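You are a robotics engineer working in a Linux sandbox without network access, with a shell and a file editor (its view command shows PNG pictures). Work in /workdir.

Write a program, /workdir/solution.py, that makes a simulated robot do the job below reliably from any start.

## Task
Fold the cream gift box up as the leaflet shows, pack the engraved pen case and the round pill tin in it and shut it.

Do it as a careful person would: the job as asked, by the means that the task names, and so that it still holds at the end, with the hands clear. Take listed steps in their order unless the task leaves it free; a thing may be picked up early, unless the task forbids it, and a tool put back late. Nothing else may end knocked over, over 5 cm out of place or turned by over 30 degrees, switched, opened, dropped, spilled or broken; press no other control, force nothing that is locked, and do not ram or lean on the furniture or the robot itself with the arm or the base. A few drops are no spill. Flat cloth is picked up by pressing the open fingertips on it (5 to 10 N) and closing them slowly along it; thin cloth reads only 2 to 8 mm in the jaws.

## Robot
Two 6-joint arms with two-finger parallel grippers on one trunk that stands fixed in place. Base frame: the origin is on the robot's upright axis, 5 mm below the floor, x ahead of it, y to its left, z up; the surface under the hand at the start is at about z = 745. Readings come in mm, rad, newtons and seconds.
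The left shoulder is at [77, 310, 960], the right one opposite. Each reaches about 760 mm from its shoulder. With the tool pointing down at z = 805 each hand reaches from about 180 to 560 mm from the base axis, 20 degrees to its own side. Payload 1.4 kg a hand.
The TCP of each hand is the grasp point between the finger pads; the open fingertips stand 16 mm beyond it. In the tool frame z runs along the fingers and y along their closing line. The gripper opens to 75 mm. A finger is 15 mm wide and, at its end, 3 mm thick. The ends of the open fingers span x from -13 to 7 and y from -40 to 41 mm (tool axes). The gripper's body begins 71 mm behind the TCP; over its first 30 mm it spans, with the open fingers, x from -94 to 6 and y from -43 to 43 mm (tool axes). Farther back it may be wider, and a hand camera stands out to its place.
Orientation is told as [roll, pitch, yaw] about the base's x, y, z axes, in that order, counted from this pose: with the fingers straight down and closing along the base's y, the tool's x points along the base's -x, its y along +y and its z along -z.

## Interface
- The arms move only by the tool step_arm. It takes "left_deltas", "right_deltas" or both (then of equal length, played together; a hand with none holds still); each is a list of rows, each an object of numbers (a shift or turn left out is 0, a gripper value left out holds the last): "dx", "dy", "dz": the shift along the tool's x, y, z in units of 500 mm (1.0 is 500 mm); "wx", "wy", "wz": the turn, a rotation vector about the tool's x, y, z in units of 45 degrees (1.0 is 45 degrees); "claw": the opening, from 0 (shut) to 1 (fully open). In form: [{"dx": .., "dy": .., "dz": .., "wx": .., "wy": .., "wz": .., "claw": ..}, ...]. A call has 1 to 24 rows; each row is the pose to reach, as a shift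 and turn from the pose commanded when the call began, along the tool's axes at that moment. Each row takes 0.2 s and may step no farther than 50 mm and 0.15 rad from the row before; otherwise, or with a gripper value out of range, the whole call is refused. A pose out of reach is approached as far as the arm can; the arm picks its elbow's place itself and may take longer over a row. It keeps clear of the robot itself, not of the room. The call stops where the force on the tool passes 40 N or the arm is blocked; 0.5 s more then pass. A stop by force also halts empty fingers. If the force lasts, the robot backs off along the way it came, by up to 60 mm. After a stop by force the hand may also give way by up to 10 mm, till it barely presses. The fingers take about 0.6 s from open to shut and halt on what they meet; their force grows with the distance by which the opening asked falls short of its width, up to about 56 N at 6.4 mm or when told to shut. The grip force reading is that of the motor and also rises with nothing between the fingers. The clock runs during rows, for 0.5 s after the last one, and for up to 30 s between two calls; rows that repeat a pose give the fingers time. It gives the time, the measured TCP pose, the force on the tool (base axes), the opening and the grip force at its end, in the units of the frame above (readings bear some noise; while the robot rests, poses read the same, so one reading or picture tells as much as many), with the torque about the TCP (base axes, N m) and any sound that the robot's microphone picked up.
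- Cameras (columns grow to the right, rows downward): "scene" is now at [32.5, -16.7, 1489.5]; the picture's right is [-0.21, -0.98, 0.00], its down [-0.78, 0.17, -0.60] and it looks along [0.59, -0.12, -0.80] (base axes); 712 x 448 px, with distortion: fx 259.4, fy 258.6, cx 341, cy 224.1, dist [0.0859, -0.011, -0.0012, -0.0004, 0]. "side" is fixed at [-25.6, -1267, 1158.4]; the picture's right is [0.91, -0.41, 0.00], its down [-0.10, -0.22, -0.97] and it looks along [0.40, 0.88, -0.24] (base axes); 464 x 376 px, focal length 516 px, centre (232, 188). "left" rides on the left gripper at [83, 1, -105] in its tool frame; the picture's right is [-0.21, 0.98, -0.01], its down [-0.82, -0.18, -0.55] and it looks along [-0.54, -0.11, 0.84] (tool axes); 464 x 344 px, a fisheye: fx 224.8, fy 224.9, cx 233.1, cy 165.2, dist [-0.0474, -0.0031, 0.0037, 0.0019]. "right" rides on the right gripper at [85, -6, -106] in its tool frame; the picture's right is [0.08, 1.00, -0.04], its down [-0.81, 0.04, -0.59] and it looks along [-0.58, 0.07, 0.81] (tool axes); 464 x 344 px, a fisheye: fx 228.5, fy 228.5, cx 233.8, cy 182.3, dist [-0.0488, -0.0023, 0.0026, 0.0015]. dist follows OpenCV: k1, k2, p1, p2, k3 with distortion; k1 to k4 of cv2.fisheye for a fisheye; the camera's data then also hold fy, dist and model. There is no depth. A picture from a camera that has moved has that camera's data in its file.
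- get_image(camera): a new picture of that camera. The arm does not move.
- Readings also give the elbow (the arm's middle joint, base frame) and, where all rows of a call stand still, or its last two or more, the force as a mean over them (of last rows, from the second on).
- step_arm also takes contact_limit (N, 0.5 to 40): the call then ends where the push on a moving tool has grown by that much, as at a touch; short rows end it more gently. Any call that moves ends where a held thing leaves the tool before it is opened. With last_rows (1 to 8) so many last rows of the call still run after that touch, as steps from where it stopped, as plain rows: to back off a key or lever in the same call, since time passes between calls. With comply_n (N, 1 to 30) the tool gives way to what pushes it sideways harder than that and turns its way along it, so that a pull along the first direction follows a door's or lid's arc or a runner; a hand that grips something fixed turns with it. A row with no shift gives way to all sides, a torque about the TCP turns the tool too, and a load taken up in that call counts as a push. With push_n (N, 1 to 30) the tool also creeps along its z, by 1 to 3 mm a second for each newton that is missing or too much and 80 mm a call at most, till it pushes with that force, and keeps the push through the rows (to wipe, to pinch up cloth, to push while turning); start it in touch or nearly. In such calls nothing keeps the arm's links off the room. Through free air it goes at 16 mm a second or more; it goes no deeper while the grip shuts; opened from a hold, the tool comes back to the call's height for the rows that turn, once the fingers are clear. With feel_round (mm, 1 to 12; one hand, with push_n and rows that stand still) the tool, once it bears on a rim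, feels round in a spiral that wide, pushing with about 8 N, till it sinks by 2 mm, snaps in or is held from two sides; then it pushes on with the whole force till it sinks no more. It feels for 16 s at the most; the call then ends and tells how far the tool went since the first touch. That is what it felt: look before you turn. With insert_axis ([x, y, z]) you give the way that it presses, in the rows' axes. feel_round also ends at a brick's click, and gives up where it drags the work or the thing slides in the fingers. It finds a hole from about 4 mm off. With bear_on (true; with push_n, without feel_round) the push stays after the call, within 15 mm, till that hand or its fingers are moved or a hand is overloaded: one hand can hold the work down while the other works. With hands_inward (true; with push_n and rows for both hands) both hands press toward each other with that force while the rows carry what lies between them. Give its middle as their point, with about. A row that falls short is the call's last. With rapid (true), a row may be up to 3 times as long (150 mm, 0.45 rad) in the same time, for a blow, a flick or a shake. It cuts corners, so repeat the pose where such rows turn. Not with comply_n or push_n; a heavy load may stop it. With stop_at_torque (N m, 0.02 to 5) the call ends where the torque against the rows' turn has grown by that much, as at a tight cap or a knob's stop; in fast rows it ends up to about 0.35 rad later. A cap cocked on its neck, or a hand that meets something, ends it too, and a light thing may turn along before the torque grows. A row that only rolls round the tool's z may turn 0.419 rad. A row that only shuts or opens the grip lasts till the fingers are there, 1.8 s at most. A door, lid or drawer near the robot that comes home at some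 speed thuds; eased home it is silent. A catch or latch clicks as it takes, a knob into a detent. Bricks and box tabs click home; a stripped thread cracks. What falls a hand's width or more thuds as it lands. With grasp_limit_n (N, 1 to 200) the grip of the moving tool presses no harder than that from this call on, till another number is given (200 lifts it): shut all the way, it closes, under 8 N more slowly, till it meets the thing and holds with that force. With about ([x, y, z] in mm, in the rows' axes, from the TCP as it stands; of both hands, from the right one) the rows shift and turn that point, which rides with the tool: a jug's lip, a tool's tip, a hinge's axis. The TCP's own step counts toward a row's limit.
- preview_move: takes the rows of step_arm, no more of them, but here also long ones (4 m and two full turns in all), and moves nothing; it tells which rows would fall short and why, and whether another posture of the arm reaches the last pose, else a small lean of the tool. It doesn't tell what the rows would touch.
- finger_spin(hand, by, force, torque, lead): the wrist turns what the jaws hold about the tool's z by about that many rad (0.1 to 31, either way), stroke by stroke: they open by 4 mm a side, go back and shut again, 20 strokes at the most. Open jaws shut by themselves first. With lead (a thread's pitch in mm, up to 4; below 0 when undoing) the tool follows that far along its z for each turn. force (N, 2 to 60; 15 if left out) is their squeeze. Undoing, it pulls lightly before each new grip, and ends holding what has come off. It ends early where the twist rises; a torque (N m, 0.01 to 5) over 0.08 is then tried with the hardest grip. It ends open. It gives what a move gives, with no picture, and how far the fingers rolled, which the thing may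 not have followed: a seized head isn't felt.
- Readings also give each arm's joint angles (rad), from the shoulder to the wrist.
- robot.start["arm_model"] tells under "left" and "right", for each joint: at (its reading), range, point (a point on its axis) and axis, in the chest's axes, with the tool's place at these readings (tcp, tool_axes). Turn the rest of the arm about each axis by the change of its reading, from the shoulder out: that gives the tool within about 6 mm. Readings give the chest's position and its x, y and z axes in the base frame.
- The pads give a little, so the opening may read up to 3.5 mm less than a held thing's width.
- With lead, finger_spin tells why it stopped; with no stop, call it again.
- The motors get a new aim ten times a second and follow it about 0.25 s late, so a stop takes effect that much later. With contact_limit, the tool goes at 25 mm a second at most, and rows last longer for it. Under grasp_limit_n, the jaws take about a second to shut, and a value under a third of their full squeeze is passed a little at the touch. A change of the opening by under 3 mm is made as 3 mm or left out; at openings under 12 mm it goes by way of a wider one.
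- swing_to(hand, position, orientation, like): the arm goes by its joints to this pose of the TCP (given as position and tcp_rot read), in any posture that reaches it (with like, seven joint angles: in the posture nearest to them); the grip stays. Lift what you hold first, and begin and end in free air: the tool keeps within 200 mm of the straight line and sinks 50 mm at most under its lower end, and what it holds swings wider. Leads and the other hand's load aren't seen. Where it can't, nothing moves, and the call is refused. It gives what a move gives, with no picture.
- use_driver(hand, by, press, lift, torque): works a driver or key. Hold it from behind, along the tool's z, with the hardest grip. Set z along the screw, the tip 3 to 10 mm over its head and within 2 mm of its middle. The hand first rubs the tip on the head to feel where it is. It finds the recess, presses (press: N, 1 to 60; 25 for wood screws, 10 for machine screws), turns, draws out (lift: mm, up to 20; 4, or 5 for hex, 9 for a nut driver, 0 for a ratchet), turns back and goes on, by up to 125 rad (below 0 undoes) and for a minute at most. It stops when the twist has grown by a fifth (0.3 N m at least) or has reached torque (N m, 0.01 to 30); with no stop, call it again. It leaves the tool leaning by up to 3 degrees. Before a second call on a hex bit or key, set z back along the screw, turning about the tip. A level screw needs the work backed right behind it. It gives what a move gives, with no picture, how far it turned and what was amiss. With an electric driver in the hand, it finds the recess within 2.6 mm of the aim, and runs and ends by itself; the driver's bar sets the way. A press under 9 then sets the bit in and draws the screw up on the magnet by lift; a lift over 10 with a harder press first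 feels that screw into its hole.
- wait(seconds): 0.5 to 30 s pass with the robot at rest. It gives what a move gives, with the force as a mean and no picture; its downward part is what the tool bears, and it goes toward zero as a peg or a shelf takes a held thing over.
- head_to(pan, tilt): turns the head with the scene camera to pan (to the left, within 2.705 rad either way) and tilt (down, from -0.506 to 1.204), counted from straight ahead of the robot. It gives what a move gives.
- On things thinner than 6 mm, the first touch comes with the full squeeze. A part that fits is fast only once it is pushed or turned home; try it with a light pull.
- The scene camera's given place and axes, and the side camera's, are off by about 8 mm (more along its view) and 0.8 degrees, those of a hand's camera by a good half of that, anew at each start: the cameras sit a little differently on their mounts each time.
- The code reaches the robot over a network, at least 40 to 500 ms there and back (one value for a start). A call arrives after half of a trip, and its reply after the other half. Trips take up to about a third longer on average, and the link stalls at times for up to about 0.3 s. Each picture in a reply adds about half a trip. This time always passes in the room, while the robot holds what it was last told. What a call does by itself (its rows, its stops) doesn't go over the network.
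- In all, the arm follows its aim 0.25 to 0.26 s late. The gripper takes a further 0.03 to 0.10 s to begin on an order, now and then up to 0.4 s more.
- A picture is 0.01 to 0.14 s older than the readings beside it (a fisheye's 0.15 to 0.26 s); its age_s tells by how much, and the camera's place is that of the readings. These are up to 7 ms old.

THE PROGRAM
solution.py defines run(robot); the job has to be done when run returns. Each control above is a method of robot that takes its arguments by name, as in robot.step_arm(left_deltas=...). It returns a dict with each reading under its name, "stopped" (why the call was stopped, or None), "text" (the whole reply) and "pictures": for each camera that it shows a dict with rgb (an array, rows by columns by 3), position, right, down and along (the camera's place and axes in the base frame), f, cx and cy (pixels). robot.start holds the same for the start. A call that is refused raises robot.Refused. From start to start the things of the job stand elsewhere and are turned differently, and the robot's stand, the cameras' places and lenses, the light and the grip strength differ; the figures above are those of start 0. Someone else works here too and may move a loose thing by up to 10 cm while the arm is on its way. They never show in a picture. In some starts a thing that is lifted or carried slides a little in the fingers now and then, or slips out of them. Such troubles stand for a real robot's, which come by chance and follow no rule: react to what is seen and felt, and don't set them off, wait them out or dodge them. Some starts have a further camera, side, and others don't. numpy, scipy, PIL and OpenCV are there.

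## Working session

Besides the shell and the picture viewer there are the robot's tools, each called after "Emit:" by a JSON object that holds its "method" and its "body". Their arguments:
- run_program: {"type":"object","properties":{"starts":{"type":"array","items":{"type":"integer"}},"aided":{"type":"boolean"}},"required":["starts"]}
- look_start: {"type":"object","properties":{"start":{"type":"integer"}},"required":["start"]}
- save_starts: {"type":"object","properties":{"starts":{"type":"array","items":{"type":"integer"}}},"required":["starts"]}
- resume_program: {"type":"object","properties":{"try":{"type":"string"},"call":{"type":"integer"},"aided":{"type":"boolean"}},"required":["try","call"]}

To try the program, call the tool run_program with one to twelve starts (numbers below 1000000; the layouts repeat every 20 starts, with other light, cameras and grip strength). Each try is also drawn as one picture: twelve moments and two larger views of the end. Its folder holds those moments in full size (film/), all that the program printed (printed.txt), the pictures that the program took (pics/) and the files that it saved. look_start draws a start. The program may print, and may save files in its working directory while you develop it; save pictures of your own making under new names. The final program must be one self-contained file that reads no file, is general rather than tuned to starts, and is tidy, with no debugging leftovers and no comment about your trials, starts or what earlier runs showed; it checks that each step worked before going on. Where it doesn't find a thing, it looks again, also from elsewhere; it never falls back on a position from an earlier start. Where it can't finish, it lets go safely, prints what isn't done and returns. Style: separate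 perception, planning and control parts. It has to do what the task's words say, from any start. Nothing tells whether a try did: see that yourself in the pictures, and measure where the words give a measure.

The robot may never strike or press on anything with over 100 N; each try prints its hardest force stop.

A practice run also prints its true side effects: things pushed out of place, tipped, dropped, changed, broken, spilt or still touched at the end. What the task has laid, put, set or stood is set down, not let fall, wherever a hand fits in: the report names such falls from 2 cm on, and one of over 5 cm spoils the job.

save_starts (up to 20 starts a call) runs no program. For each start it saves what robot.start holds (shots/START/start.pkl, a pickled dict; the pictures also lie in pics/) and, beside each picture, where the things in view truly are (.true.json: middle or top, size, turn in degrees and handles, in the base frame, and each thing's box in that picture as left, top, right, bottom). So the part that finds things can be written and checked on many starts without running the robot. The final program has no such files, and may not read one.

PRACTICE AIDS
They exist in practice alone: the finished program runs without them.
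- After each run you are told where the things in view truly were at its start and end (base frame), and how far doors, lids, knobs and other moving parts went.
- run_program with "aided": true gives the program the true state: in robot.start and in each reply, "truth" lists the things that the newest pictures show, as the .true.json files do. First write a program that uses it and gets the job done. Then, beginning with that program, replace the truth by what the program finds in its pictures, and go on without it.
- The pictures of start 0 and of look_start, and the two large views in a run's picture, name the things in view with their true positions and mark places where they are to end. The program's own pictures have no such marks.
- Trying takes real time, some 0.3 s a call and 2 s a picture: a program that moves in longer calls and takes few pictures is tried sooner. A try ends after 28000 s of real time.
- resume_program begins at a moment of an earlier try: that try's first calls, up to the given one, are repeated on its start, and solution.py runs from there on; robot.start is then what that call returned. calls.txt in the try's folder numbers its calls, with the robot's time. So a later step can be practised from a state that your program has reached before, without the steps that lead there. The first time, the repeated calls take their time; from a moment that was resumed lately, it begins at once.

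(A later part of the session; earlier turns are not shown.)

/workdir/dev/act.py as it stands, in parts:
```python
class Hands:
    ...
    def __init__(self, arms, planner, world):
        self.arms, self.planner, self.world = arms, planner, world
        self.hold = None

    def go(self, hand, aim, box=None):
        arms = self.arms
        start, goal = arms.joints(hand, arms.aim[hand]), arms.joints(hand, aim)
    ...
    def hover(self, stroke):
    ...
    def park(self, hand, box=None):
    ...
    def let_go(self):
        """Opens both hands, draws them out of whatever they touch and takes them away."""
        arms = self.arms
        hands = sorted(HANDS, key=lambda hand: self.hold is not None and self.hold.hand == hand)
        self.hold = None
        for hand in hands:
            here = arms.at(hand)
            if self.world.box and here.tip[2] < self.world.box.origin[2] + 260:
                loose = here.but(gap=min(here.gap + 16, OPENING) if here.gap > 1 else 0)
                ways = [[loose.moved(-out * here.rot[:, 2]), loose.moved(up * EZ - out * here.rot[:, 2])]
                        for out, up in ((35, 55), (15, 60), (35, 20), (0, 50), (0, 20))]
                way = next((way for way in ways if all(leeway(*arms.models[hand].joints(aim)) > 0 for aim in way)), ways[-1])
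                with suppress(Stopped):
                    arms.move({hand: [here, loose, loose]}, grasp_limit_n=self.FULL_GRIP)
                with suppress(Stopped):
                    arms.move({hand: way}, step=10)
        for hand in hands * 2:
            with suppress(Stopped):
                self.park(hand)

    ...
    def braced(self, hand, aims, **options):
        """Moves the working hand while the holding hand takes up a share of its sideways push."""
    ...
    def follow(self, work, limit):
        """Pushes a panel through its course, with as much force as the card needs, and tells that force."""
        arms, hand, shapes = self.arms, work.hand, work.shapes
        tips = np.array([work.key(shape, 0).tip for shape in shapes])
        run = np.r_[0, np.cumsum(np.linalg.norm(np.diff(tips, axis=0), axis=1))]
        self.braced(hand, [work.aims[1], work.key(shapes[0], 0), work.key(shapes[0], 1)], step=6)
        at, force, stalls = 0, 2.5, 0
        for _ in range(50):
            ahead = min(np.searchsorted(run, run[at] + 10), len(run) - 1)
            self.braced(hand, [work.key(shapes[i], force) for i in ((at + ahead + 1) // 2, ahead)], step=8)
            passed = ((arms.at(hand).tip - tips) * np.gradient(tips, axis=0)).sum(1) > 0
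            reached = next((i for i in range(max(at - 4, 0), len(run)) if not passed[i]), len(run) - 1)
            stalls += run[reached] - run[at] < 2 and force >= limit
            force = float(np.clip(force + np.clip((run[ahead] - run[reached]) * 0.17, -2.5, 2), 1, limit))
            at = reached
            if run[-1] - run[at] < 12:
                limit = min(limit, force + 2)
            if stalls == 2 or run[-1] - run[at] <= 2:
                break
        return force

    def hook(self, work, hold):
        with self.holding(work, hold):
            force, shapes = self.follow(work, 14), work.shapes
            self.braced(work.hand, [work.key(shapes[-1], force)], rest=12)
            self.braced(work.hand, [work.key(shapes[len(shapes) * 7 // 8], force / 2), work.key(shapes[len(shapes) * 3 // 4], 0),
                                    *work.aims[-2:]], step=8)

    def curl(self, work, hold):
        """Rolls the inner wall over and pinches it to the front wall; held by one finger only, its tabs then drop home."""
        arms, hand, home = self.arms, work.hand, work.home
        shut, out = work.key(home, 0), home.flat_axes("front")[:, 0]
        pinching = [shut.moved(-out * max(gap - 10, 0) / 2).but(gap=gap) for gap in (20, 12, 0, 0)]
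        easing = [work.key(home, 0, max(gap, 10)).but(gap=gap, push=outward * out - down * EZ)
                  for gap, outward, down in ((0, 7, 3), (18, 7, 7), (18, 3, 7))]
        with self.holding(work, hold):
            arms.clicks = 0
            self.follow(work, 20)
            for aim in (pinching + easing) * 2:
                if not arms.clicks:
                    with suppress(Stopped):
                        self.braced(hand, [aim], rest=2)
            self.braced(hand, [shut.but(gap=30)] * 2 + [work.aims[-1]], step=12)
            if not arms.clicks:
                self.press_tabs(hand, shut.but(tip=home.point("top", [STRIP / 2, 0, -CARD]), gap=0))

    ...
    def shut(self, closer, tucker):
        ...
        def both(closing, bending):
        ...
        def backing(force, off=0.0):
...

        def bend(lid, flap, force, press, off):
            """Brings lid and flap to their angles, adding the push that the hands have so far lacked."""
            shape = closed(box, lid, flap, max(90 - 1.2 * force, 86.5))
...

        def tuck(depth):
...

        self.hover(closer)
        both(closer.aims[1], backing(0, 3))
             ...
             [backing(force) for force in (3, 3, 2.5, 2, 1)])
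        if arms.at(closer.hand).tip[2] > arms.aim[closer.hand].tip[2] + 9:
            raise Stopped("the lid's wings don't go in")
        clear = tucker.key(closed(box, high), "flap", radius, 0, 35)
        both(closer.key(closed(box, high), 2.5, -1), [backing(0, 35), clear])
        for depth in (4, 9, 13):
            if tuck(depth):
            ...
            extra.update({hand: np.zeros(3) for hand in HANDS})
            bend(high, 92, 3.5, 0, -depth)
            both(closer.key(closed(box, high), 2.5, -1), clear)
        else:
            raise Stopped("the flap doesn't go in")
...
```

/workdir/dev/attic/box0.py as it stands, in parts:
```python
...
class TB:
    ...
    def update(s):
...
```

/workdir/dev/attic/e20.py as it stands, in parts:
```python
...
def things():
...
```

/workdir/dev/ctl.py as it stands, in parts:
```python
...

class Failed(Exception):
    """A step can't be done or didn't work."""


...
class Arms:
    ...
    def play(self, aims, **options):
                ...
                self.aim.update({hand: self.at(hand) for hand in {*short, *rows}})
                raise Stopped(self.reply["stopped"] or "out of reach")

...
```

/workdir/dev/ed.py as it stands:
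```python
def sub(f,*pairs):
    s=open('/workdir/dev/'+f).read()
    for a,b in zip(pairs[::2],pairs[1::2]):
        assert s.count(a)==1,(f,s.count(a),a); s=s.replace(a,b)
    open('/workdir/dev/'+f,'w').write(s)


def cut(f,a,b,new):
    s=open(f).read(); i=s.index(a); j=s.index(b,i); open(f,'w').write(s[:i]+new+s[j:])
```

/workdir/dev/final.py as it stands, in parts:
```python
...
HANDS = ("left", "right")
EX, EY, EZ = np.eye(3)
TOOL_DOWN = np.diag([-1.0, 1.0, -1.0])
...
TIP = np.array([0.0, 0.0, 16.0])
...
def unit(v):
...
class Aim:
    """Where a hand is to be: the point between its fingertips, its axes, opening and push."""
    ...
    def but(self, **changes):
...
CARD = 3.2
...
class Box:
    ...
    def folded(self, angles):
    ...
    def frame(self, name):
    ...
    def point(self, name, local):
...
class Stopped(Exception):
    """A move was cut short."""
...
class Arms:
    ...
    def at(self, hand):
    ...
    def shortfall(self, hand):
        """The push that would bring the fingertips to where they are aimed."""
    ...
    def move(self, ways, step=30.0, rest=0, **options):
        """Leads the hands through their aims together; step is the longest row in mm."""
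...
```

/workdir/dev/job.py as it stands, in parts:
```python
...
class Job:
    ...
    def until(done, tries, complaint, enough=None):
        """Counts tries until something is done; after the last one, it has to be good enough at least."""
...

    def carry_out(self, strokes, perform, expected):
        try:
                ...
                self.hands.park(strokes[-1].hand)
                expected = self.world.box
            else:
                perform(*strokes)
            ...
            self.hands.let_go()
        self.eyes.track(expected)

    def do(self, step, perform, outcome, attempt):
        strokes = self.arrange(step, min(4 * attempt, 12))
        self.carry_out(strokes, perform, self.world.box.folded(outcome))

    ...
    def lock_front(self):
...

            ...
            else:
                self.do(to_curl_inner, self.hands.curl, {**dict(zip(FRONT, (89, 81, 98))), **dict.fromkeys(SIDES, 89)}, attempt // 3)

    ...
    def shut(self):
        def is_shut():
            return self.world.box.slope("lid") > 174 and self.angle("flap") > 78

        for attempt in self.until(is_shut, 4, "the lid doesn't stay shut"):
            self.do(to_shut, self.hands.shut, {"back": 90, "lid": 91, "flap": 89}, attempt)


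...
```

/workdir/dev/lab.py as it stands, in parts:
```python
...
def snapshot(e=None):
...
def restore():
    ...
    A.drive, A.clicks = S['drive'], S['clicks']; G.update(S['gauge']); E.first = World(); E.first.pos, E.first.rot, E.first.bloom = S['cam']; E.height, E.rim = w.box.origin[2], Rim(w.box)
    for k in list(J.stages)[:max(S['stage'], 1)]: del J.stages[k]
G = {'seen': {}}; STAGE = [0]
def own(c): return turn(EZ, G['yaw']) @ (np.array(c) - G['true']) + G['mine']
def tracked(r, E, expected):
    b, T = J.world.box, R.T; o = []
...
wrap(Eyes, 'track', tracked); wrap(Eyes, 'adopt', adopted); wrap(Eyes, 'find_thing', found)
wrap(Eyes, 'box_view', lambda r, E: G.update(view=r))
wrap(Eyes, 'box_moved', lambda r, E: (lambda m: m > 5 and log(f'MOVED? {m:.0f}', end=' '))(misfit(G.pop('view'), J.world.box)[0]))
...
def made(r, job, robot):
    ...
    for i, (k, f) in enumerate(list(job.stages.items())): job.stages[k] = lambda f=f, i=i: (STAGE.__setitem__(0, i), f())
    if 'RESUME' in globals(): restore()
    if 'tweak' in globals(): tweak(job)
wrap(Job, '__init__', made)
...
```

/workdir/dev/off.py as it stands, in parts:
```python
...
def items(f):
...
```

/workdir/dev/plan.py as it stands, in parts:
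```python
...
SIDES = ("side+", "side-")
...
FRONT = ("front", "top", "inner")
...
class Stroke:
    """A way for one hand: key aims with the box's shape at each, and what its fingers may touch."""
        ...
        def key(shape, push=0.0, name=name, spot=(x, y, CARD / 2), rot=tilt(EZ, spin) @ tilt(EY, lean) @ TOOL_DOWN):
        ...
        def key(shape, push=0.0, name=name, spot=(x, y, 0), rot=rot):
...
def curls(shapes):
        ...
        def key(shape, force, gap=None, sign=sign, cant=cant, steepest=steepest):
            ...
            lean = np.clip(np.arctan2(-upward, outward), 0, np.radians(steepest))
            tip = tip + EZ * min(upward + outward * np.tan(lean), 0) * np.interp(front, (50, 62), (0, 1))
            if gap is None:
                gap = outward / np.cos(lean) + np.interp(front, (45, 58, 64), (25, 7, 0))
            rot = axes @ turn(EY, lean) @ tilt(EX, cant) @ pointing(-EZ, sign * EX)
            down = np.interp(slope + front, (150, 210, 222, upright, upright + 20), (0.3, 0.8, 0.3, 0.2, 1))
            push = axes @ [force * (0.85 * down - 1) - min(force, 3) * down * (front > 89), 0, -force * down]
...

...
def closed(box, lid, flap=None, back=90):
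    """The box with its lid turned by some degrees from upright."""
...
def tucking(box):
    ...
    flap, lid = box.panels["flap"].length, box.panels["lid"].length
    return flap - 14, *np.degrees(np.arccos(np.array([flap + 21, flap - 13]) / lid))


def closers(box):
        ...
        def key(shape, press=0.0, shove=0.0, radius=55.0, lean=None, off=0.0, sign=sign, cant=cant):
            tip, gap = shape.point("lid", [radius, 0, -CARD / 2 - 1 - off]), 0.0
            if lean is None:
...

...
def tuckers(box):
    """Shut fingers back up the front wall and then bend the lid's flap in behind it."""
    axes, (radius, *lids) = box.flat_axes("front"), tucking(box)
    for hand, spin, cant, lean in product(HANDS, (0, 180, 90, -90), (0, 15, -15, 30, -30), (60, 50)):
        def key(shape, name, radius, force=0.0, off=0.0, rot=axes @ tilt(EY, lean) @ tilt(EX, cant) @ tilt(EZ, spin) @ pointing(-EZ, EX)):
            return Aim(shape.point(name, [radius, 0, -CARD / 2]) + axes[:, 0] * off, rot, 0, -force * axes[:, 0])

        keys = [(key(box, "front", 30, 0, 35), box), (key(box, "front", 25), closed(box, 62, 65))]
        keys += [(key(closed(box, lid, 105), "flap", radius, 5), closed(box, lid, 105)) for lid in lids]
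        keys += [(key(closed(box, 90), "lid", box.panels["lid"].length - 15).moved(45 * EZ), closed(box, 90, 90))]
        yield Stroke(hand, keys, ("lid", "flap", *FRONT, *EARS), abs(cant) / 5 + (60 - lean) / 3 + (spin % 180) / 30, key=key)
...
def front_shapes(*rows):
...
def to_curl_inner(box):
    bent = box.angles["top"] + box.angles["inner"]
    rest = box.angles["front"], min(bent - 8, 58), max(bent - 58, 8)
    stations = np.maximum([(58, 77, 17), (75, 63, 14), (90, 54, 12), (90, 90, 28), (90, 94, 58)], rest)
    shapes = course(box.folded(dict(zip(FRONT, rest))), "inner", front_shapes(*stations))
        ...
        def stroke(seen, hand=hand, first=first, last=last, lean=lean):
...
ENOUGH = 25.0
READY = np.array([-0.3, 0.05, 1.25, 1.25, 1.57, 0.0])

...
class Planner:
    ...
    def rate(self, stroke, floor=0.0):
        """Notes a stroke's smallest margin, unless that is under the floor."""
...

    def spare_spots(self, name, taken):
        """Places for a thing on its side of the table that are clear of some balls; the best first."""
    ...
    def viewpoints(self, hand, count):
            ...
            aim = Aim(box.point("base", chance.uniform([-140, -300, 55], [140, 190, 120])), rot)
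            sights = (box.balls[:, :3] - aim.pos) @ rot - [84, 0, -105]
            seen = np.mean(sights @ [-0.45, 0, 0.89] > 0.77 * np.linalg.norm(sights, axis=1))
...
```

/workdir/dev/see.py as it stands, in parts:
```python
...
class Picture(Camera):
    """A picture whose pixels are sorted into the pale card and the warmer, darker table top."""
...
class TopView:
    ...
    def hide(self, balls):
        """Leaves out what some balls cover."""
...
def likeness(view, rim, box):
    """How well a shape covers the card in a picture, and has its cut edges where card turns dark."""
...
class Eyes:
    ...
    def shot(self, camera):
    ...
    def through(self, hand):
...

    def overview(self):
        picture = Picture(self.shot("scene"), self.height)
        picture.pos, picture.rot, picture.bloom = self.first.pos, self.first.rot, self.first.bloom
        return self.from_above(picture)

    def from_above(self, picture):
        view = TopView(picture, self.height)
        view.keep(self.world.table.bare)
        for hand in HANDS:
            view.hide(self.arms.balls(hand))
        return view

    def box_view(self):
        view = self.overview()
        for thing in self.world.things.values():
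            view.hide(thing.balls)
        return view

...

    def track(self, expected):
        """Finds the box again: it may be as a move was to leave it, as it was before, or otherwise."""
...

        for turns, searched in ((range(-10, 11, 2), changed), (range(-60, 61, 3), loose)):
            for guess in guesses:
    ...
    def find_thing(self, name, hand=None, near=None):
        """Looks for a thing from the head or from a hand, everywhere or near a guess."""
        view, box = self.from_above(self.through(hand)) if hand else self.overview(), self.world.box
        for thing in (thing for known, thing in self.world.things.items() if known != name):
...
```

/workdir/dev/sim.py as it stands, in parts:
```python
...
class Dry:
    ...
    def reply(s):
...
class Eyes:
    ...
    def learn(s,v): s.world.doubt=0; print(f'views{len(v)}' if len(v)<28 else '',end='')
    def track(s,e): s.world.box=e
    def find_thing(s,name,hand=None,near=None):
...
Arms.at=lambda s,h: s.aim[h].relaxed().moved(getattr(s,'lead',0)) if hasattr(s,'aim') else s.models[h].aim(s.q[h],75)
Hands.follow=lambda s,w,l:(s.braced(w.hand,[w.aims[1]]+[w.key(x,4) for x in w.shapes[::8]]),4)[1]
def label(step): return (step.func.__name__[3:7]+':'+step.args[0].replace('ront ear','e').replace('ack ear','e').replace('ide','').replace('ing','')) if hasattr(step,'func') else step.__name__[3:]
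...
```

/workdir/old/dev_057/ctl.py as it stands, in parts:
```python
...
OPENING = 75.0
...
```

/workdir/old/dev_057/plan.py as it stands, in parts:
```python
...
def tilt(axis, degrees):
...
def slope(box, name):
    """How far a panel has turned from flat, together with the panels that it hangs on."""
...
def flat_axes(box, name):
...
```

```bash
cd /workdir/dev && python3 - <<'E'
from ed import sub,cut
sub('act.py','''with as much force as the card needs, and tells that force."""''','''with as much force as the card needs; tells that force and how far it got."""''',
'''                break
        return force
''','''                break
        return force, shapes[at]
''','''force, shapes = self.follow(work, 14), work.shapes''','''force, shapes = self.follow(work, 14)[0], work.shapes''',
'''            self.follow(work, 20)
            for aim in''','''            if self.follow(work, 22)[1].slope("inner") < 212:
                raise Stopped("the inner wall doesn't roll over")
            for aim in''')
cut('act.py','        def bend(lid, flap, force, press, off):','        self.hover(closer)','''        def bend(lid, flap, depth=0.0):
            """Brings lid and flap to their angles, adding the push that the hands have so far lacked."""
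            force = np.interp(flap, (56, 104), (0, 4.5))
            shape = closed(box, lid, flap, max(90 - 1.2 * force, 86.5))
            aims = {closer.hand: closer.key(shape, 2.2, force), tucker.hand: tucker.key(shape, "flap", radius, force, -depth)}
            arms.move({hand: aim.but(push=aim.push + box.rot @ extra[hand]) for hand, aim in aims.items()}, step=8)
            for hand, most in ((closer.hand, np.array([0, 5, 2])), (tucker.hand, np.array([0, 5, 2]))):
                extra[hand] = np.clip(extra[hand] + 0.7 * arms.shortfall(hand) @ box.rot, -most, most)
            return np.linalg.norm(((arms.at(tucker.hand).tip - aims[tucker.hand].tip) @ box.rot)[1:])

        def lid_follows():
            return arms.at(closer.hand).tip[2] < arms.aim[closer.hand].tip[2] + 7

        def tuck(depth):
            """Bends the flap in and lowers the lid; tells whether the flap has got behind the front wall."""
            for flap in (15, 35, 56, 76, 92, 104, 104):
                bend(high, flap, np.interp(flap, (56, 92), (0, depth)))
            pushed_back = extra[tucker.hand][1] < 3
            return pushed_back and all(bend(lid, 106, depth) < 8 for lid in np.linspace(high, low, 6)[1:]) and lid_follows()

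''')
sub('act.py','''        if arms.at(closer.hand).tip[2] > arms.aim[closer.hand].tip[2] + 9:
            raise Stopped("the lid's wings don't go in")
        clear = tucker.key(closed(box, high), "flap", radius, 0, 35)
        both(closer.key(closed(box, high), 2.5, -1), [backing(0, 35), clear])
''','''        if not lid_follows():
            both(closer.key(closed(box, high), 6), backing(1))
        if not lid_follows():
            raise Stopped("the lid's wings don't go in")
        around = [tucker.key(closed(box, high, flap), "flap", radius + 35) for flap in (56, 15)]
        both(closer.key(closed(box, high), 2.5, -1), [backing(0, 35), *around])
''','''            bend(high, 92, 3.5, 0, -depth)
            both(closer.key(closed(box, high), 2.5, -1), clear)
''','''            bend(high, 92, depth)
            both(closer.key(closed(box, high), 2.5, -1), around)
''','''            for hand, most in ((closer.hand, np.array([0, 5, 2])), (tucker.hand, np.array([0, 5, 2]))):
                extra[hand] = np.clip(extra[hand] + 0.7 * arms.shortfall(hand) @ box.rot, -most, most)
''','''            for hand in HANDS:
                extra[hand] = np.clip(extra[hand] + 0.7 * arms.shortfall(hand) @ box.rot, [0, -5, -2], [0, 5, 2])
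''')
sub('plan.py','''[radius, 0, -CARD / 2 - 1 - off]), 0.0''','''[radius, 0, -off]), 0.0''',
'''            return Aim(shape.point(name, [radius, 0, -CARD / 2]) + axes[:, 0] * off, rot, 0, -force * axes[:, 0])
''','''            tip = shape.point(name, [radius, 0, -CARD / 2 - off])
            return Aim(tip, rot, 0, force * (unit(shape.frame("lid")[0] - tip) if name == "flap" else -axes[:, 0]))
''','''    return flap - 14, *np''','''    return flap - 15, *np''',
'''(key(box, "front", 25), closed(box, 62, 65))]
        keys += [(key(closed(box, lid, 105), "flap", radius, 5), closed(box, lid, 105)) for lid in lids]''',
'''(key(box, "front", 25), closed(box, 62, 65))]
        keys += [(key(shape, "flap", radius + out, force), shape) for lid, flap, out, force in
                 ((high, 15, 35, 0), (high, 105, 0, 5), (low, 105, 0, 5)) for shape in [closed(box, lid, flap)]]''',
'''(radius, *lids) = box.flat_axes("front")''','''(radius, high, low) = box.flat_axes("front")''')
cut('see.py','    def track(self, expected):','        for turns, searched in','''    def track(self, expected, mishaps=(), side_views=()):
        """Finds the box again: it may be as a move was to leave it, as it was before, or otherwise."""
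        before, view, finds = self.world.box, self.box_view(), []
        guesses = {expected, before, *map(expected.folded, mishaps)}
        creases = [name for name in before.panels if name != "base"]
        changed = {name: 12.0 for name in creases if any(guess.angles[name] != before.angles[name] for guess in guesses)}
        loose = {name: changed.get(name, 1.5) for name in creases}
        if 12 < before.slope("lid") < 45:
            guesses |= {guess.folded({"base": -guess.angles["back"]}) for guess in guesses
                        if not guess.angles["base"] and guess.slope("lid") < 45}
        foreseen = np.array([[guess.angles[name] for name in creases] for guess in guesses])
        unplanned = np.array([guess is not expected for guess in guesses])

        def score(box):
            misses = (foreseen - [box.angles[name] for name in creases]) / list(loose.values())
            surprise = (np.minimum(misses ** 2, 6).sum(1) + unplanned).min()
            return sum(likeness(each, self.rim, box) for each in (view, *side_views)) - 12 * surprise

''')
sub('see.py','''    def box_view(self):
        view = self.overview()
        for thing in self.world.things.values():
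            view.hide(thing.balls)
''','''    def box_view(self, hand=None):
        view = self.overview(hand)
        for thing in self.world.things.values():
            view.hide(thing.balls)
''','''    def overview(self):
        picture = Picture(self.shot("scene"), self.height)
        picture.pos, picture.rot, picture.bloom = self.first.pos, self.first.rot, self.first.bloom
        return self.from_above(picture)

    def from_above(self, picture):
''','''    def overview(self, hand=None):
        picture = self.through(hand) if hand else Picture(self.shot("scene"), self.height)
        if not hand:
            picture.pos, picture.rot, picture.bloom = self.first.pos, self.first.rot, self.first.bloom
''','''self.from_above(self.through(hand)) if hand else self.overview(), self.world.box''','''self.overview(hand), self.world.box''')
sub('plan.py','''    def spare_spots(self, name, taken):''','''    def side_view(self, hand):
        """An aim from which a hand's camera looks aslant at the box."""
        box, strokes = self.world.box, []
        for bearing, lean, distance in product((90, 70, 110, 50), (15, 5), (380, 340)):
            rot = tilt(EZ, -bearing if hand == "left" else bearing) @ tilt(EY, -lean) @ TOOL_DOWN
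            tip = box.origin + EZ * box.size[2] + rot @ (TIP - EYE - distance * unit([-0.56, 0, 0.83]))
            strokes.append(Stroke(hand, [(Aim(tip, rot), box)], cost=abs(bearing - 90) / 10 - lean / 5))
        return next((stroke.aims[0] for stroke in sorted(strokes, key=lambda s: s.cost) if self.rate(stroke, 15)), None)

    def spare_spots(self, name, taken):''','''@ rot - [84, 0, -105]''','''@ rot - EYE''','''READY = np.array(''','''EYE = np.array([84.0, 0.0, -105.0])
READY = np.array(''')
sub('job.py','''def carry_out(self, strokes, perform, expected):''','''def carry_out(self, strokes, perform, expected, mishaps=()):''',
'''                expected = self.world.box
''','''                expected, mishaps = self.world.box, ()
''','''self.eyes.track(expected)''','''self.eyes.track(expected, mishaps)''',
'''outcome, attempt):
        strokes''','''outcome, attempt, mishaps=()):
        strokes''','''self.world.box.folded(outcome))''','''self.world.box.folded(outcome), mishaps)''',
'''                self.do(to_curl_inner, self.hands.curl, {**dict(zip(FRONT, (89, 81, 98))), **dict.fromkeys(SIDES, 89)}, attempt // 3)''',
'''                home, *sprung = front_shapes((89, 81, 98), (48, 56, 18), (50, 55, 58))
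                self.do(to_curl_inner, self.hands.curl, home | dict.fromkeys(SIDES, 88), attempt // 3, sprung)''',
'''        for attempt in self.until(is_shut, 4, "the lid doesn't stay shut"):
            self.do(to_shut, self.hands.shut, {"back": 90, "lid": 91, "flap": 89}, attempt)
''','''        down, *ajar = (dict(zip(("back", "lid", "flap"), row)) for row in ((88, 93, 86), (87, 80, 95), (80, 45, 55), (83, 50, 0)))
        for attempt in self.until(is_shut, 4, "the lid doesn't stay shut"):
            self.do(to_shut, self.hands.shut, down, attempt, ajar)
            self.eyes.track(self.world.box, [down, *ajar], [*self.look_aslant()])

    def look_aslant(self):
        for hand in HANDS:
            aim = self.planner.side_view(hand)
            try:
                if aim:
                    self.hands.go(hand, aim)
                    yield self.eyes.box_view(hand)
                    self.hands.park(hand)
            except Stopped:
                self.hands.let_go()
''')
sub('sim.py','def track(s,e): s.world.box=e','def track(s,e,*a): s.world.box=e\n    def box_view(s,h): return h')
sub('lab.py','def tracked(r, E, expected):','def tracked(r, E, expected, *more):',"lambda r, E: G.update(view=r))","lambda r, E, *a: G.update(view=r))")
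E
python3 --version; bash mk; cat tt.py; bash simall 2 5 7 17 | grep -o "[a-z_:+-]*=[0-9]*\|OK\|Stopped.*\|^[0-9]*:\|Error.*" | tr '\n' ' '; cat res
```

```text
Python 3.13.15
"""tt.py runs…: tracks again on the logged pictures, from the true state before; prints the misses."""
exec(open('/workdir/dev/off.py').read())
for r in sys.argv[1:]:
    R=Run(r); ns=sorted(R.S); o=[]; t0=time.time()
    for p,n in zip(ns,ns[1:]):
        J=R.job(n,p); b,t=R.truebox(p),R.truebox(n); b=b.folded({k:0 for k,a in b.angles.items() if abs(a)<2}); J.world.box=b
        if R.S[n].get('expected'):
            e=Box(*R.S[n]['expected']); was=R.S[p]['box'][3]; e=b.placed(e.origin,e.yaw).folded({k:a for k,a in e.angles.items() if a!=was[k]})
        else: e=b.placed(t.origin,t.yaw).folded({k:(14 if a<30 else 82 if 'side' in k else 90) for k,a in t.angles.items() if a>b.angles[k]+8})
        J.eyes.track(e); g=J.world.box
        bad=[f'{nick(k)}={a:.0f}~{g.angles[k]:.0f}' for k,a in t.angles.items() if abs(a-g.angles[k])>(6 if k not in('top','inner') else 25)]+[f'slope{t.slope("inner"):.0f}~{g.slope("inner"):.0f}']*int(abs(t.slope('inner')-g.slope('inner'))>8)+['p'+I((g.origin-t.origin)[:2])]*int(np.linalg.norm(g.origin-t.origin)>3)
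        if bad: o.append(f'#{n} '+' '.join(bad))
    print(r,len(ns),f'{(time.time()-t0)/len(ns):.1f}s',*o,sep=' | ')
2: t= end= r= flush= Error: 'int' object is not subscriptable  5: t= end= r= flush= Error: 'int' object is not subscriptable  7: t= end= r= flush= Error: 'int' object is not subscriptable  17: t= end= r= flush= Error: 'int' object is not subscriptable  #!/bin/bash
# res run:start:n … : builds solution.py for resume_program at these calls (TWEAK=file adds a file)
cd /workdir/dev; bash mk; python - "$@" <<'P'
exec(open('/workdir/dev/off.py').read()); o=[]
for a in sys.argv[1:]:
    r,n=a.rsplit(':',1); R=Run(r); n=int(n); assert n in R.S, sorted(R.S)
    o.append(([*R.last[n]['chest position'],R.last[n]['time']/20],zlib.compress(pickle.dumps(R.S[n])),list(R.T[n].values()),n))
open('/tmp/resume.py','w').write(f'\nRESUMES={o!r}\n')
P
bash mk lab.py /tmp/resume.py $TWEAK
```

```bash
cd /workdir/dev && sed -i 's/w.shapes\[::8\]\]),4)\[1\]/w.shapes[::8]]),(4,w.shapes[-1]))[1]/' sim.py; bash simall 2 5 7 17 | grep -o "[a-z_:+-]*=[0-9]*\|OK\|Stopped.*\|^[0-9]*:\|Error.*" | tr '\n' ' '; (python tt.py 065:7 & python tt.py 066:17; wait) | cut -c1-900; bash res 066:2:408 066:17:798 066:7:399 066:5:399
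```

```text
2: OK 5: OK 7: OK 17: OK 065:7 | 29 | 0.9s | #234 fe-=-6~0 be-=-10~0 | #308 be+=90~106 | #578 base=0~-25 slope269~243 p1,8 | #606 base=0~-27 slope269~242 p1,9 | #613 base=0~-27 slope269~242 p1,9 | #620 base=0~-27 slope269~242 p1,9 | #627 base=0~-27 slope269~242 p1,9 | #634 base=0~-27 slope269~242 p1,9
066:17 | 33 | 1.6s | #155 fe+=-9~0 be+=-9~0 | #402 front=37~27 | #555 slope269~280 | #767 slope269~280 | #829 back=83~96 lid=51~91 flap=-5~89 fe+=90~104 be+=88~56 fe-=90~96
```

Emit:
{"method": "resume_program", "body": {"try": "066_start2", "call": 408, "aided": true}}

```text
start 2: the program ran to its end; ended at 1221 s after 36 calls; force stops 0; side effects: gift box front is still touched; gift box inner is still touched; picture: runs/067_start2/film.png
truly, at the start (base frame, mm): cream gift box middle [381.0, 112.0, 740.0], turned -168.0 degrees; engraved pen case middle [459.0, -290.0, 749.0], turned 173.0 degrees; cream gift box inside top [381.0, 110.0, 742.0], turned -168.0 degrees; round pill tin middle [393.0, 386.0, 748.0], turned 4.0 degrees; cream gift box wall top middle [354.0, 241.0, 740.0], turned to -0.0 degrees (shut 90.0, open 0.0); cream gift box front wall middle [360.0, 215.0, 740.0], turned to -0.0 degrees (shut 90.0, open 0.0); cream gift box inner wall middle [349.0, 267.0, 740.0], turned to 0.0 degrees (shut 90.0, open 0.0); cream gift box left front ear middle [478.0, 242.0, 740.0], turned to -0.0 degrees (shut 90.0, open 0.0); cream gift box right front ear middle [240.0, 193.0, 740.0], turned to -0.0 degrees (shut 90.0, open 0.0); cream gift box left side middle [500.0, 136.0, 740.0], turned to 0.0 degrees (shut 90.0, open 0.0); cream gift box right side middle [262.0, 88.0, 740.0], turned to 0.0 degrees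 (shut 90.0, open 0.0); cream gift box back wall middle [402.0, 9.0, 740.0], turned to -0.0 degrees (shut 90.0, open 0.0); cream gift box left back ear middle [521.0, 34.0, 740.0], turned to 0.0 degrees (shut 90.0, open 0.0); cream gift box right back ear middle [283.0, -15.0, 740.0], turned to 0.0 degrees (shut 90.0, open 0.0); cream gift box lid flap middle [441.0, -182.0, 740.0], turned to 0.0 degrees (shut 90.0, open 0.0); cream gift box lid middle [422.0, -89.0, 740.0], turned to 0.0 degrees (shut 90.0, open 0.0)
truly, at the end (base frame, mm): cream gift box middle [441.0, 398.0, 1034.0], turned -163.0 degrees; engraved pen case middle [459.0, -290.0, 749.0], turned 173.0 degrees; cream gift box inside top [442.0, 396.0, 1033.0], turned -163.0 degrees; round pill tin middle [393.0, 386.0, 748.0], turned 4.0 degrees; cream gift box inner wall middle [397.0, 405.0, 1140.0], turned to 67.2 degrees (shut 90.0, open 0.0); cream gift box front wall middle [396.0, 431.0, 1121.0], turned to 27.0 degrees (shut 90.0, open 0.0); cream gift box wall top middle [388.0, 427.0, 1145.0], turned to 46.8 degrees (shut 90.0, open 0.0); cream gift box right front ear middle [343.0, 388.0, 1086.0], turned to 84.3 degrees (shut 90.0, open 0.0); cream gift box left front ear middle [471.0, 428.0, 1137.0], turned to 83.9 degrees (shut 90.0, open 0.0); cream gift box right side middle [353.0, 349.0, 1009.0], turned to 83.7 degrees (shut 90.0, open 0.0); cream gift box left side middle [533.0, 405.0, 1081.0], turned to 83.1 degrees (shut 90.0, open 0.0); cream gift box right back ear middle [411.0, 322.0, 957.0], turned to 88.1 degrees (shut 90.0, open 0.0); cream gift box left back ear middle [544.0, 363.0, 1011.0], turned to 89.9 degrees (shut 90.0, open 0.0); cream gift box back wall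 middle [488.0, 351.0, 952.0], turned to 9.0 degrees (shut 90.0, open 0.0); cream gift box lid middle [532.0, 297.0, 881.0], turned to 0.3 degrees (shut 90.0, open 0.0); cream gift box right lid wing middle [434.0, 264.0, 840.0], turned to 0.1 degrees (shut 90.0, open 0.0)
truly, parts that move: cream gift box wall top turns from 90 (shut) to 0 (open) degrees: -0 at the start, -1.1 to 101.6 on the way, 46.8 at the end; cream gift box front wall turns from 90 (shut) to 0 (open) degrees: -0 at the start, -0.7 to 91.1 on the way, 27 at the end; cream gift box inner wall turns from 90 (shut) to 0 (open) degrees: 0 at the start, 0 to 69.6 on the way, 67.2 at the end; cream gift box left front ear turns from 90 (shut) to 0 (open) degrees: -0 at the start, -9.9 to 156.8 on the way, 83.9 at the end; cream gift box right front ear turns from 90 (shut) to 0 (open) degrees: -0 at the start, -14.1 to 156.8 on the way, 84.3 at the end; cream gift box left side turns from 90 (shut) to 0 (open) degrees: 0 at the start, 0 to 139.2 on the way, 83.1 at the end; cream gift box right side turns from 90 (shut) to 0 (open) degrees: 0 at the start, 0 to 141.2 on the way, 83.7 at the end; cream gift box back wall turns from 90 (shut) to 0 (open) degrees: -0 at the start, -0.6 to 27.8 on the way, 9 at the end
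```

```bash
cd /workdir/dev && bash out 1 all | cut -c1-250; python tr.py 067:2 413 438 l front top inner fe+ box | cut -c1-110
```

```text
== 067_start2
curl_inner l22/21 STOP#428(3 (left): the held thing ) -> front=27^91~118 top=47^97~81 inner=67~98 back=9^28~0 fe+=84^109~89 be+=90~-8 w+=0~80 s-=84~16 fe-=84^106~89 be-=88~-40 w-=0~56 poserr[317.9 74.5] at 755,476,-55 misfit[26.8 74.6] #440
[lift:flap>none] Stopped because there is no room for the hands t=1221 cpu=15
413 38,58,14,90 b95,-524,0/0 | -154,-332,372 e-2,0,3 f0,1,-1 g24 
414 38,58,14,90 b95,-524,0/0 | -15,-451,105 e1,0,-1 f-1,0,1 g28 
415 40,58,14,90 b95,-524,0/0 | -5,-461,61 e0,-3,-2 f0,0,1 g28 
416 46,65,19,90 b95,-524,0/0 | 5,-467,57 e2,-3,-1 f-1,0,0 g41 
417 48,74,21,90 b95,-524,0/0 | 12,-473,49 e0,-3,1 f1,0,-2 g44 
418 46,77,22,90 b95,-524,0/0 | 13,-472,49 e-8,3,2 f7,-2,-6 g47 
419 48,76,22,90 b95,-524,0/0 | 13,-472,49 e-10,5,2 f9,-2,-8 g44 
420 42,81,23,90 b95,-524,0/0 | 11,-471,46 e-10,4,0 f8,-3,-8 g47 
421 43,80,23,90 b95,-524,0/0 | 11,-472,45 e-12,5,-2 f9,-4,-9 g44 
422 40,83,24,90 b96,-524,0/0 | 10,-471,44 e-13,6,-4 f9,-4,-9 g44 
423 31,93,26,90 b96,-524,0/0 | 7,-468,37 e-15,8,-10 f9,-5,-7 g44 
424 54,88,26,109 b96,-524,0/0 | 21,-483,37 e-2,-6,-10 f0,-2,-1 g44 
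425 80,67,21,91 b96,-524,0/0 | 31,-490,45 e2,-10,-7 f2,-3,3 g44 
426 91,60,28,98 b96,-524,0/0 | 39,-496,43 e-3,-7,-7 f5,-3,-4 g45 
427 91,93,34,93 b96,-524,0/0 | 38,-497,23 e-4,-8,-9 f3,-2,-4 g39 
428 90,97,54,92 b93,-523,0/0 | 30,-491,10 e-7,-5,-4 f4,-2,-8 g29 stopped in row 3 (left hand): the held thing 
429 82,69,58,89 b93,-522,0/0 | 34,-492,8 e2,0,-2 f-1,0,2 g45 
430 59,50,66,86 b78,-519,38/28 | 30,-498,89 e3,0,-10 f-2,-1,8 g47 
431 59,50,66,86 b75,-519,40/28 | 27,-497,91 e0,1,-9 f-1,-1,7 g46 
432 62,47,70,88 b83,-522,55/22 | 30,-498,99 e3,0,-1 f-1,0,1 g47 
433 27,47,67,84 b-120,-303,291/61 | -158,-332,366 e-6,0,-4 f0,-1,2 g47 
435 27,47,67,84 b-121,-303,294/61 | -156,-334,369 e-4,-2,-1 f0,1,0 g47 
436 27,47,67,84 b-121,-303,294/61 | -156,-334,369 e-4,-2,-1 f0,1,0 g47 
```

```bash
cd /workdir/dev && python3 - <<'E'
from ed import sub,cut
sub('plan.py','''            tip = tip + EZ * min(upward + outward * np.tan(lean), 0) * np.interp(front, (50, 62), (0, 1))
            if gap is None:
                gap = outward / np.cos(lean) + np.interp(front, (45, 58, 64), (25, 7, 0))
''','''            backed = np.interp(front - box.angles["front"], (8, 22), (0, 1))
            tip = tip + EZ * min(upward + outward * np.tan(lean), 0) * backed
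            if gap is None:
                gap = outward / np.cos(lean) + 26 * (1 - backed)
''','''np.interp(slope + front, (150, 210, 222, upright, upright + 20), (0.3, 0.8, 0.3, 0.2, 1))''',
'''np.interp(slope + front, (upright, upright + 20), (0.45 - 0.3 * backed, 1))''',
'''[(58, 77, 17), (75, 63, 14), (90, 54, 12)''','''[(rest[0] + 8, 77, 20), (rest[0] + 22, 73, 18), (78, 62, 14), (90, 54, 12)''',
'''rest = box.angles["front"], min''','''rest = min(box.angles["front"], 54), min''')
sub('ctl.py','''class Failed(Exception):''','''class Slipped(Stopped):
    """A move was cut short because something slid out from between the fingers."""


class Failed(Exception):''','''                raise Stopped(self.reply["stopped"] or "out of reach")''','''                reason = self.reply["stopped"] or "out of reach"
                raise (Slipped if "held thing" in reason else Stopped)(reason)''')
sub('act.py','''            self.braced(hand, [work.key(shapes[i], force) for i in ((at + ahead + 1) // 2, ahead)], step=8)
''','''            with suppress(Slipped):
                self.braced(hand, [work.key(shapes[i], force) for i in ((at + ahead + 1) // 2, ahead)], step=8)
''','return force, shapes[at]','return force, at',
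'''            if self.follow(work, 22)[1].slope("inner") < 212:
                raise Stopped("the inner wall doesn't roll over")
''','''            reached = self.follow(work, 22)[1]
            if work.shapes[reached].slope("inner") < 212:
                self.braced(hand, [work.key(shape, 0) for shape in work.shapes[reached::-3]] + work.aims[1::-1], step=10)
                raise Stopped("the inner wall doesn't roll over")
''','''        self.hold = None
        for hand in hands:
            here = arms.at(hand)
''','''        for hand in hands:
            here = arms.at(hand)
''','''                loose = here.but(gap=min(here.gap + 16, OPENING) if here.gap > 1 else 0)
''','''                loose = here.but(gap=min(here.gap + (40 if self.hold else 16), OPENING) if here.gap > 1 else 0)
''','''                    arms.move({hand: [here, loose, loose]}, grasp_limit_n=self.FULL_GRIP)
                with suppress(Stopped):
                    arms.move({hand: way}, step=10)
''','''                    self.braced(hand, [here, loose, loose], grasp_limit_n=self.FULL_GRIP)
                with suppress(Stopped):
                    self.braced(hand, way, step=10)
            self.hold = None
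''')
sub('sim.py','(4,w.shapes[-1])','(4,len(w.shapes)-1)')
sub('lab.py',"    if 'RESUME' in globals(): restore()\n","    if 'RESUME' in globals(): restore(); snapshot()\n","    for k in list(J.stages)[:max","    STAGE[0] = S['stage']\n    for k in list(J.stages)[:max")
E
bash mk; bash simall 2 5 | grep -o "[a-z_:+-]*=[0-9]*\|OK\|Stopped.*\|^[0-9]*:\|Error.*" | tr '\n' ' '; bash res 066:2:408
```

```text
2: OK 5: OK 
```

Emit:
{"method": "resume_program", "body": {"try": "066_start2", "call": 408, "aided": true}}

```text
start 2: the program ran to its end; ended at 1913 s after 292 calls; force stops 0; side effects: none; picture: runs/068_start2/film.png
truly, at the start (base frame, mm): cream gift box middle [381.0, 112.0, 740.0], turned -168.0 degrees; engraved pen case middle [459.0, -290.0, 749.0], turned 173.0 degrees; cream gift box inside top [381.0, 110.0, 742.0], turned -168.0 degrees; round pill tin middle [393.0, 386.0, 748.0], turned 4.0 degrees; cream gift box wall top middle [354.0, 241.0, 740.0], turned to -0.0 degrees (shut 90.0, open 0.0); cream gift box front wall middle [360.0, 215.0, 740.0], turned to -0.0 degrees (shut 90.0, open 0.0); cream gift box inner wall middle [349.0, 267.0, 740.0], turned to 0.0 degrees (shut 90.0, open 0.0); cream gift box left front ear middle [478.0, 242.0, 740.0], turned to -0.0 degrees (shut 90.0, open 0.0); cream gift box right front ear middle [240.0, 193.0, 740.0], turned to -0.0 degrees (shut 90.0, open 0.0); cream gift box left side middle [500.0, 136.0, 740.0], turned to 0.0 degrees (shut 90.0, open 0.0); cream gift box right side middle [262.0, 88.0, 740.0], turned to 0.0 degrees (shut 90.0, open 0.0); cream gift box back wall middle [402.0, 9.0, 740.0], turned to -0.0 degrees (shut 90.0, open 0.0); cream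 gift box left back ear middle [521.0, 34.0, 740.0], turned to 0.0 degrees (shut 90.0, open 0.0); cream gift box right back ear middle [283.0, -15.0, 740.0], turned to 0.0 degrees (shut 90.0, open 0.0); cream gift box lid flap middle [441.0, -182.0, 740.0], turned to 0.0 degrees (shut 90.0, open 0.0); cream gift box lid middle [422.0, -89.0, 740.0], turned to 0.0 degrees (shut 90.0, open 0.0)
truly, at the end (base frame, mm): cream gift box middle [382.0, 94.0, 740.0], turned -180.0 degrees; engraved pen case middle [378.0, 57.0, 752.0], turned -180.0 degrees; cream gift box inside top [382.0, 93.0, 742.0], turned -180.0 degrees; round pill tin middle [381.0, 125.0, 751.0], turned -25.0 degrees; cream gift box wall top middle [382.0, 173.0, 787.0], turned to 80.9 degrees (shut 90.0, open 0.0); cream gift box front wall middle [382.0, 176.0, 764.0], turned to 89.5 degrees (shut 90.0, open 0.0); cream gift box inner wall middle [382.0, 169.0, 765.0], turned to 98.1 degrees (shut 90.0, open 0.0); cream gift box lid flap middle [382.0, 165.0, 763.0], turned to 85.5 degrees (shut 90.0, open 0.0); cream gift box right front ear middle [313.0, 173.0, 764.0], turned to 89.6 degrees (shut 90.0, open 0.0)
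truly, parts that move: cream gift box wall top turns from 90 (shut) to 0 (open) degrees: -0 at the start, -0 to 98.3 on the way, 80.9 at the end; cream gift box front wall turns from 90 (shut) to 0 (open) degrees: -0 at the start, -0 to 90.8 on the way, 89.5 at the end; cream gift box inner wall turns from 90 (shut) to 0 (open) degrees: 0 at the start, 0 to 110.6 on the way, 98.1 at the end; cream gift box left front ear turns from 90 (shut) to 0 (open) degrees: -0 at the start, -0 to 99.1 on the way, 89.6 at the end; cream gift box right front ear turns from 90 (shut) to 0 (open) degrees: -0 at the start, -0 to 97.3 on the way, 89.6 at the end; cream gift box left side turns from 90 (shut) to 0 (open) degrees: 0 at the start, 0 to 90.4 on the way, 89.6 at the end; cream gift box right side turns from 90 (shut) to 0 (open) degrees: 0 at the start, 0 to 90.4 on the way, 89.6 at the end; cream gift box back wall turns from 90 (shut) to 0 (open) degrees: -0 at the start, -0 to 90.5 on the way, 87.5 at the end
```

```bash
cd /workdir/dev && bash out 1 | cut -c1-250; python tr.py 068:2 415 440 l front top inner fe+ | cut -c1-90
```

```text
== 068_start2
 l22/21 STOP#426(2 (left): the held thing ) (heard: click, click #444) -> front=90 top=81^98 inner=98^111~112 s+=89 s-=89 #452
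l:w+ l:w- l:flap raise_back r13/14 -> back=24^76 #537
fold:w+ r22/23 -> w+=99^172 #564
fold:w- r15/24 -> w-=95^163 #590
fold:flap r22/22 -> back=29 flap=54^98~59 #612
shut r25/25 see case [7 -0] <pen case>379,62> see case/r [9 2] see case [-0 0] -> #629
see tin [-1 2] <pill tin>378,124> see tin/l NO see tin NO see tin [-4 2] -> #640
<pill tin>378,124> see tin/l [-2 -0] see tin [-0 3] -> #657
see case [-0 0] see tin [-0 3] shut r24/25 -> back=88 lid=94 flap=86^117 #689
-> lid=94~88 s+=90~96 #700
The box is folded, packed and shut t=1912 cpu=42
415 39,58,14,90 | -2,120,60 e-2,-1,-2 f0,0,0 g29 
416 44,66,19,90 | -3,109,53 e-3,-4,-1 f0,0,0 g45 
417 48,76,22,90 | -2,101,44 e-2,-4,1 f0,0,0 g60 
418 57,76,23,90 | -2,88,47 e-2,-2,1 f0,0,0 g47 
419 69,67,21,90 | -1,81,50 e-1,3,-2 f0,-1,0 g44 
420 78,63,20,90 | 0,73,51 e0,3,-2 f0,-2,1 g47 
421 86,62,20,94 | 0,66,50 e0,2,-1 f0,-2,-1 g47 
422 91,68,31,99 | 0,62,44 e0,-1,3 f1,-2,-5 g40 
423 91,78,31,97 | 0,62,38 e0,-1,4 f1,-3,-6 g41 
424 91,91,30,94 | -1,65,30 e-1,0,3 f1,-3,-5 g37 
425 91,98,40,93 | 1,68,23 e1,1,3 f1,-4,-6 g30 
426 91,98,46,92 | 1,72,21 e1,2,7 f1,-4,-9 g27 stopped in row 2 (left hand): the held thing
427 91,98,49,91 | 1,70,17 e1,0,2 f1,-4,-7 g28 
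428 90,97,60,90 | 1,74,16 e1,0,2 f1,0,-3 g21 
429 89,78,91,90 | 2,77,17 e2,0,3 f1,1,-3 g15 
430 90,70,110,90 | 1,79,17 e1,1,3 f1,0,-3 g8 
431 90,70,110,90 | 1,80,17 e1,1,3 f1,0,-3 g8 
432 90,70,110,90 | 1,81,16 e1,2,3 f1,7,-6 g8 
433 90,70,109,90 | -2,86,12 e-2,3,-1 f0,7,-6 g19 
434 90,70,109,90 | -2,84,10 e-2,1,-3 f-1,3,-3 g19 
435 90,70,109,90 | -4,74,9 e-4,1,-5 f0,0,2 g19 
436 90,70,106,90 | -5,77,9 e-5,0,-4 f0,0,1 g12 
437 90,70,110,90 | -5,78,9 e-5,-1,-5 f0,0,3 g8 
438 90,70,110,90 | -5,78,9 e-5,-1,-5 f0,0,3 g8 
439 90,70,111,90 | -6,81,8 e-6,2,-5 f0,7,0 g8 
440 90,78,102,90 | -7,86,6 e-7,4,-7 f0,7,-3 g19 
```

```bash
cd /workdir/dev && sed -i 's/slope("lid") > 174 and/slope("lid") > 172 and/' job.py && bash mk lab.py
```

```text
(no output)
```

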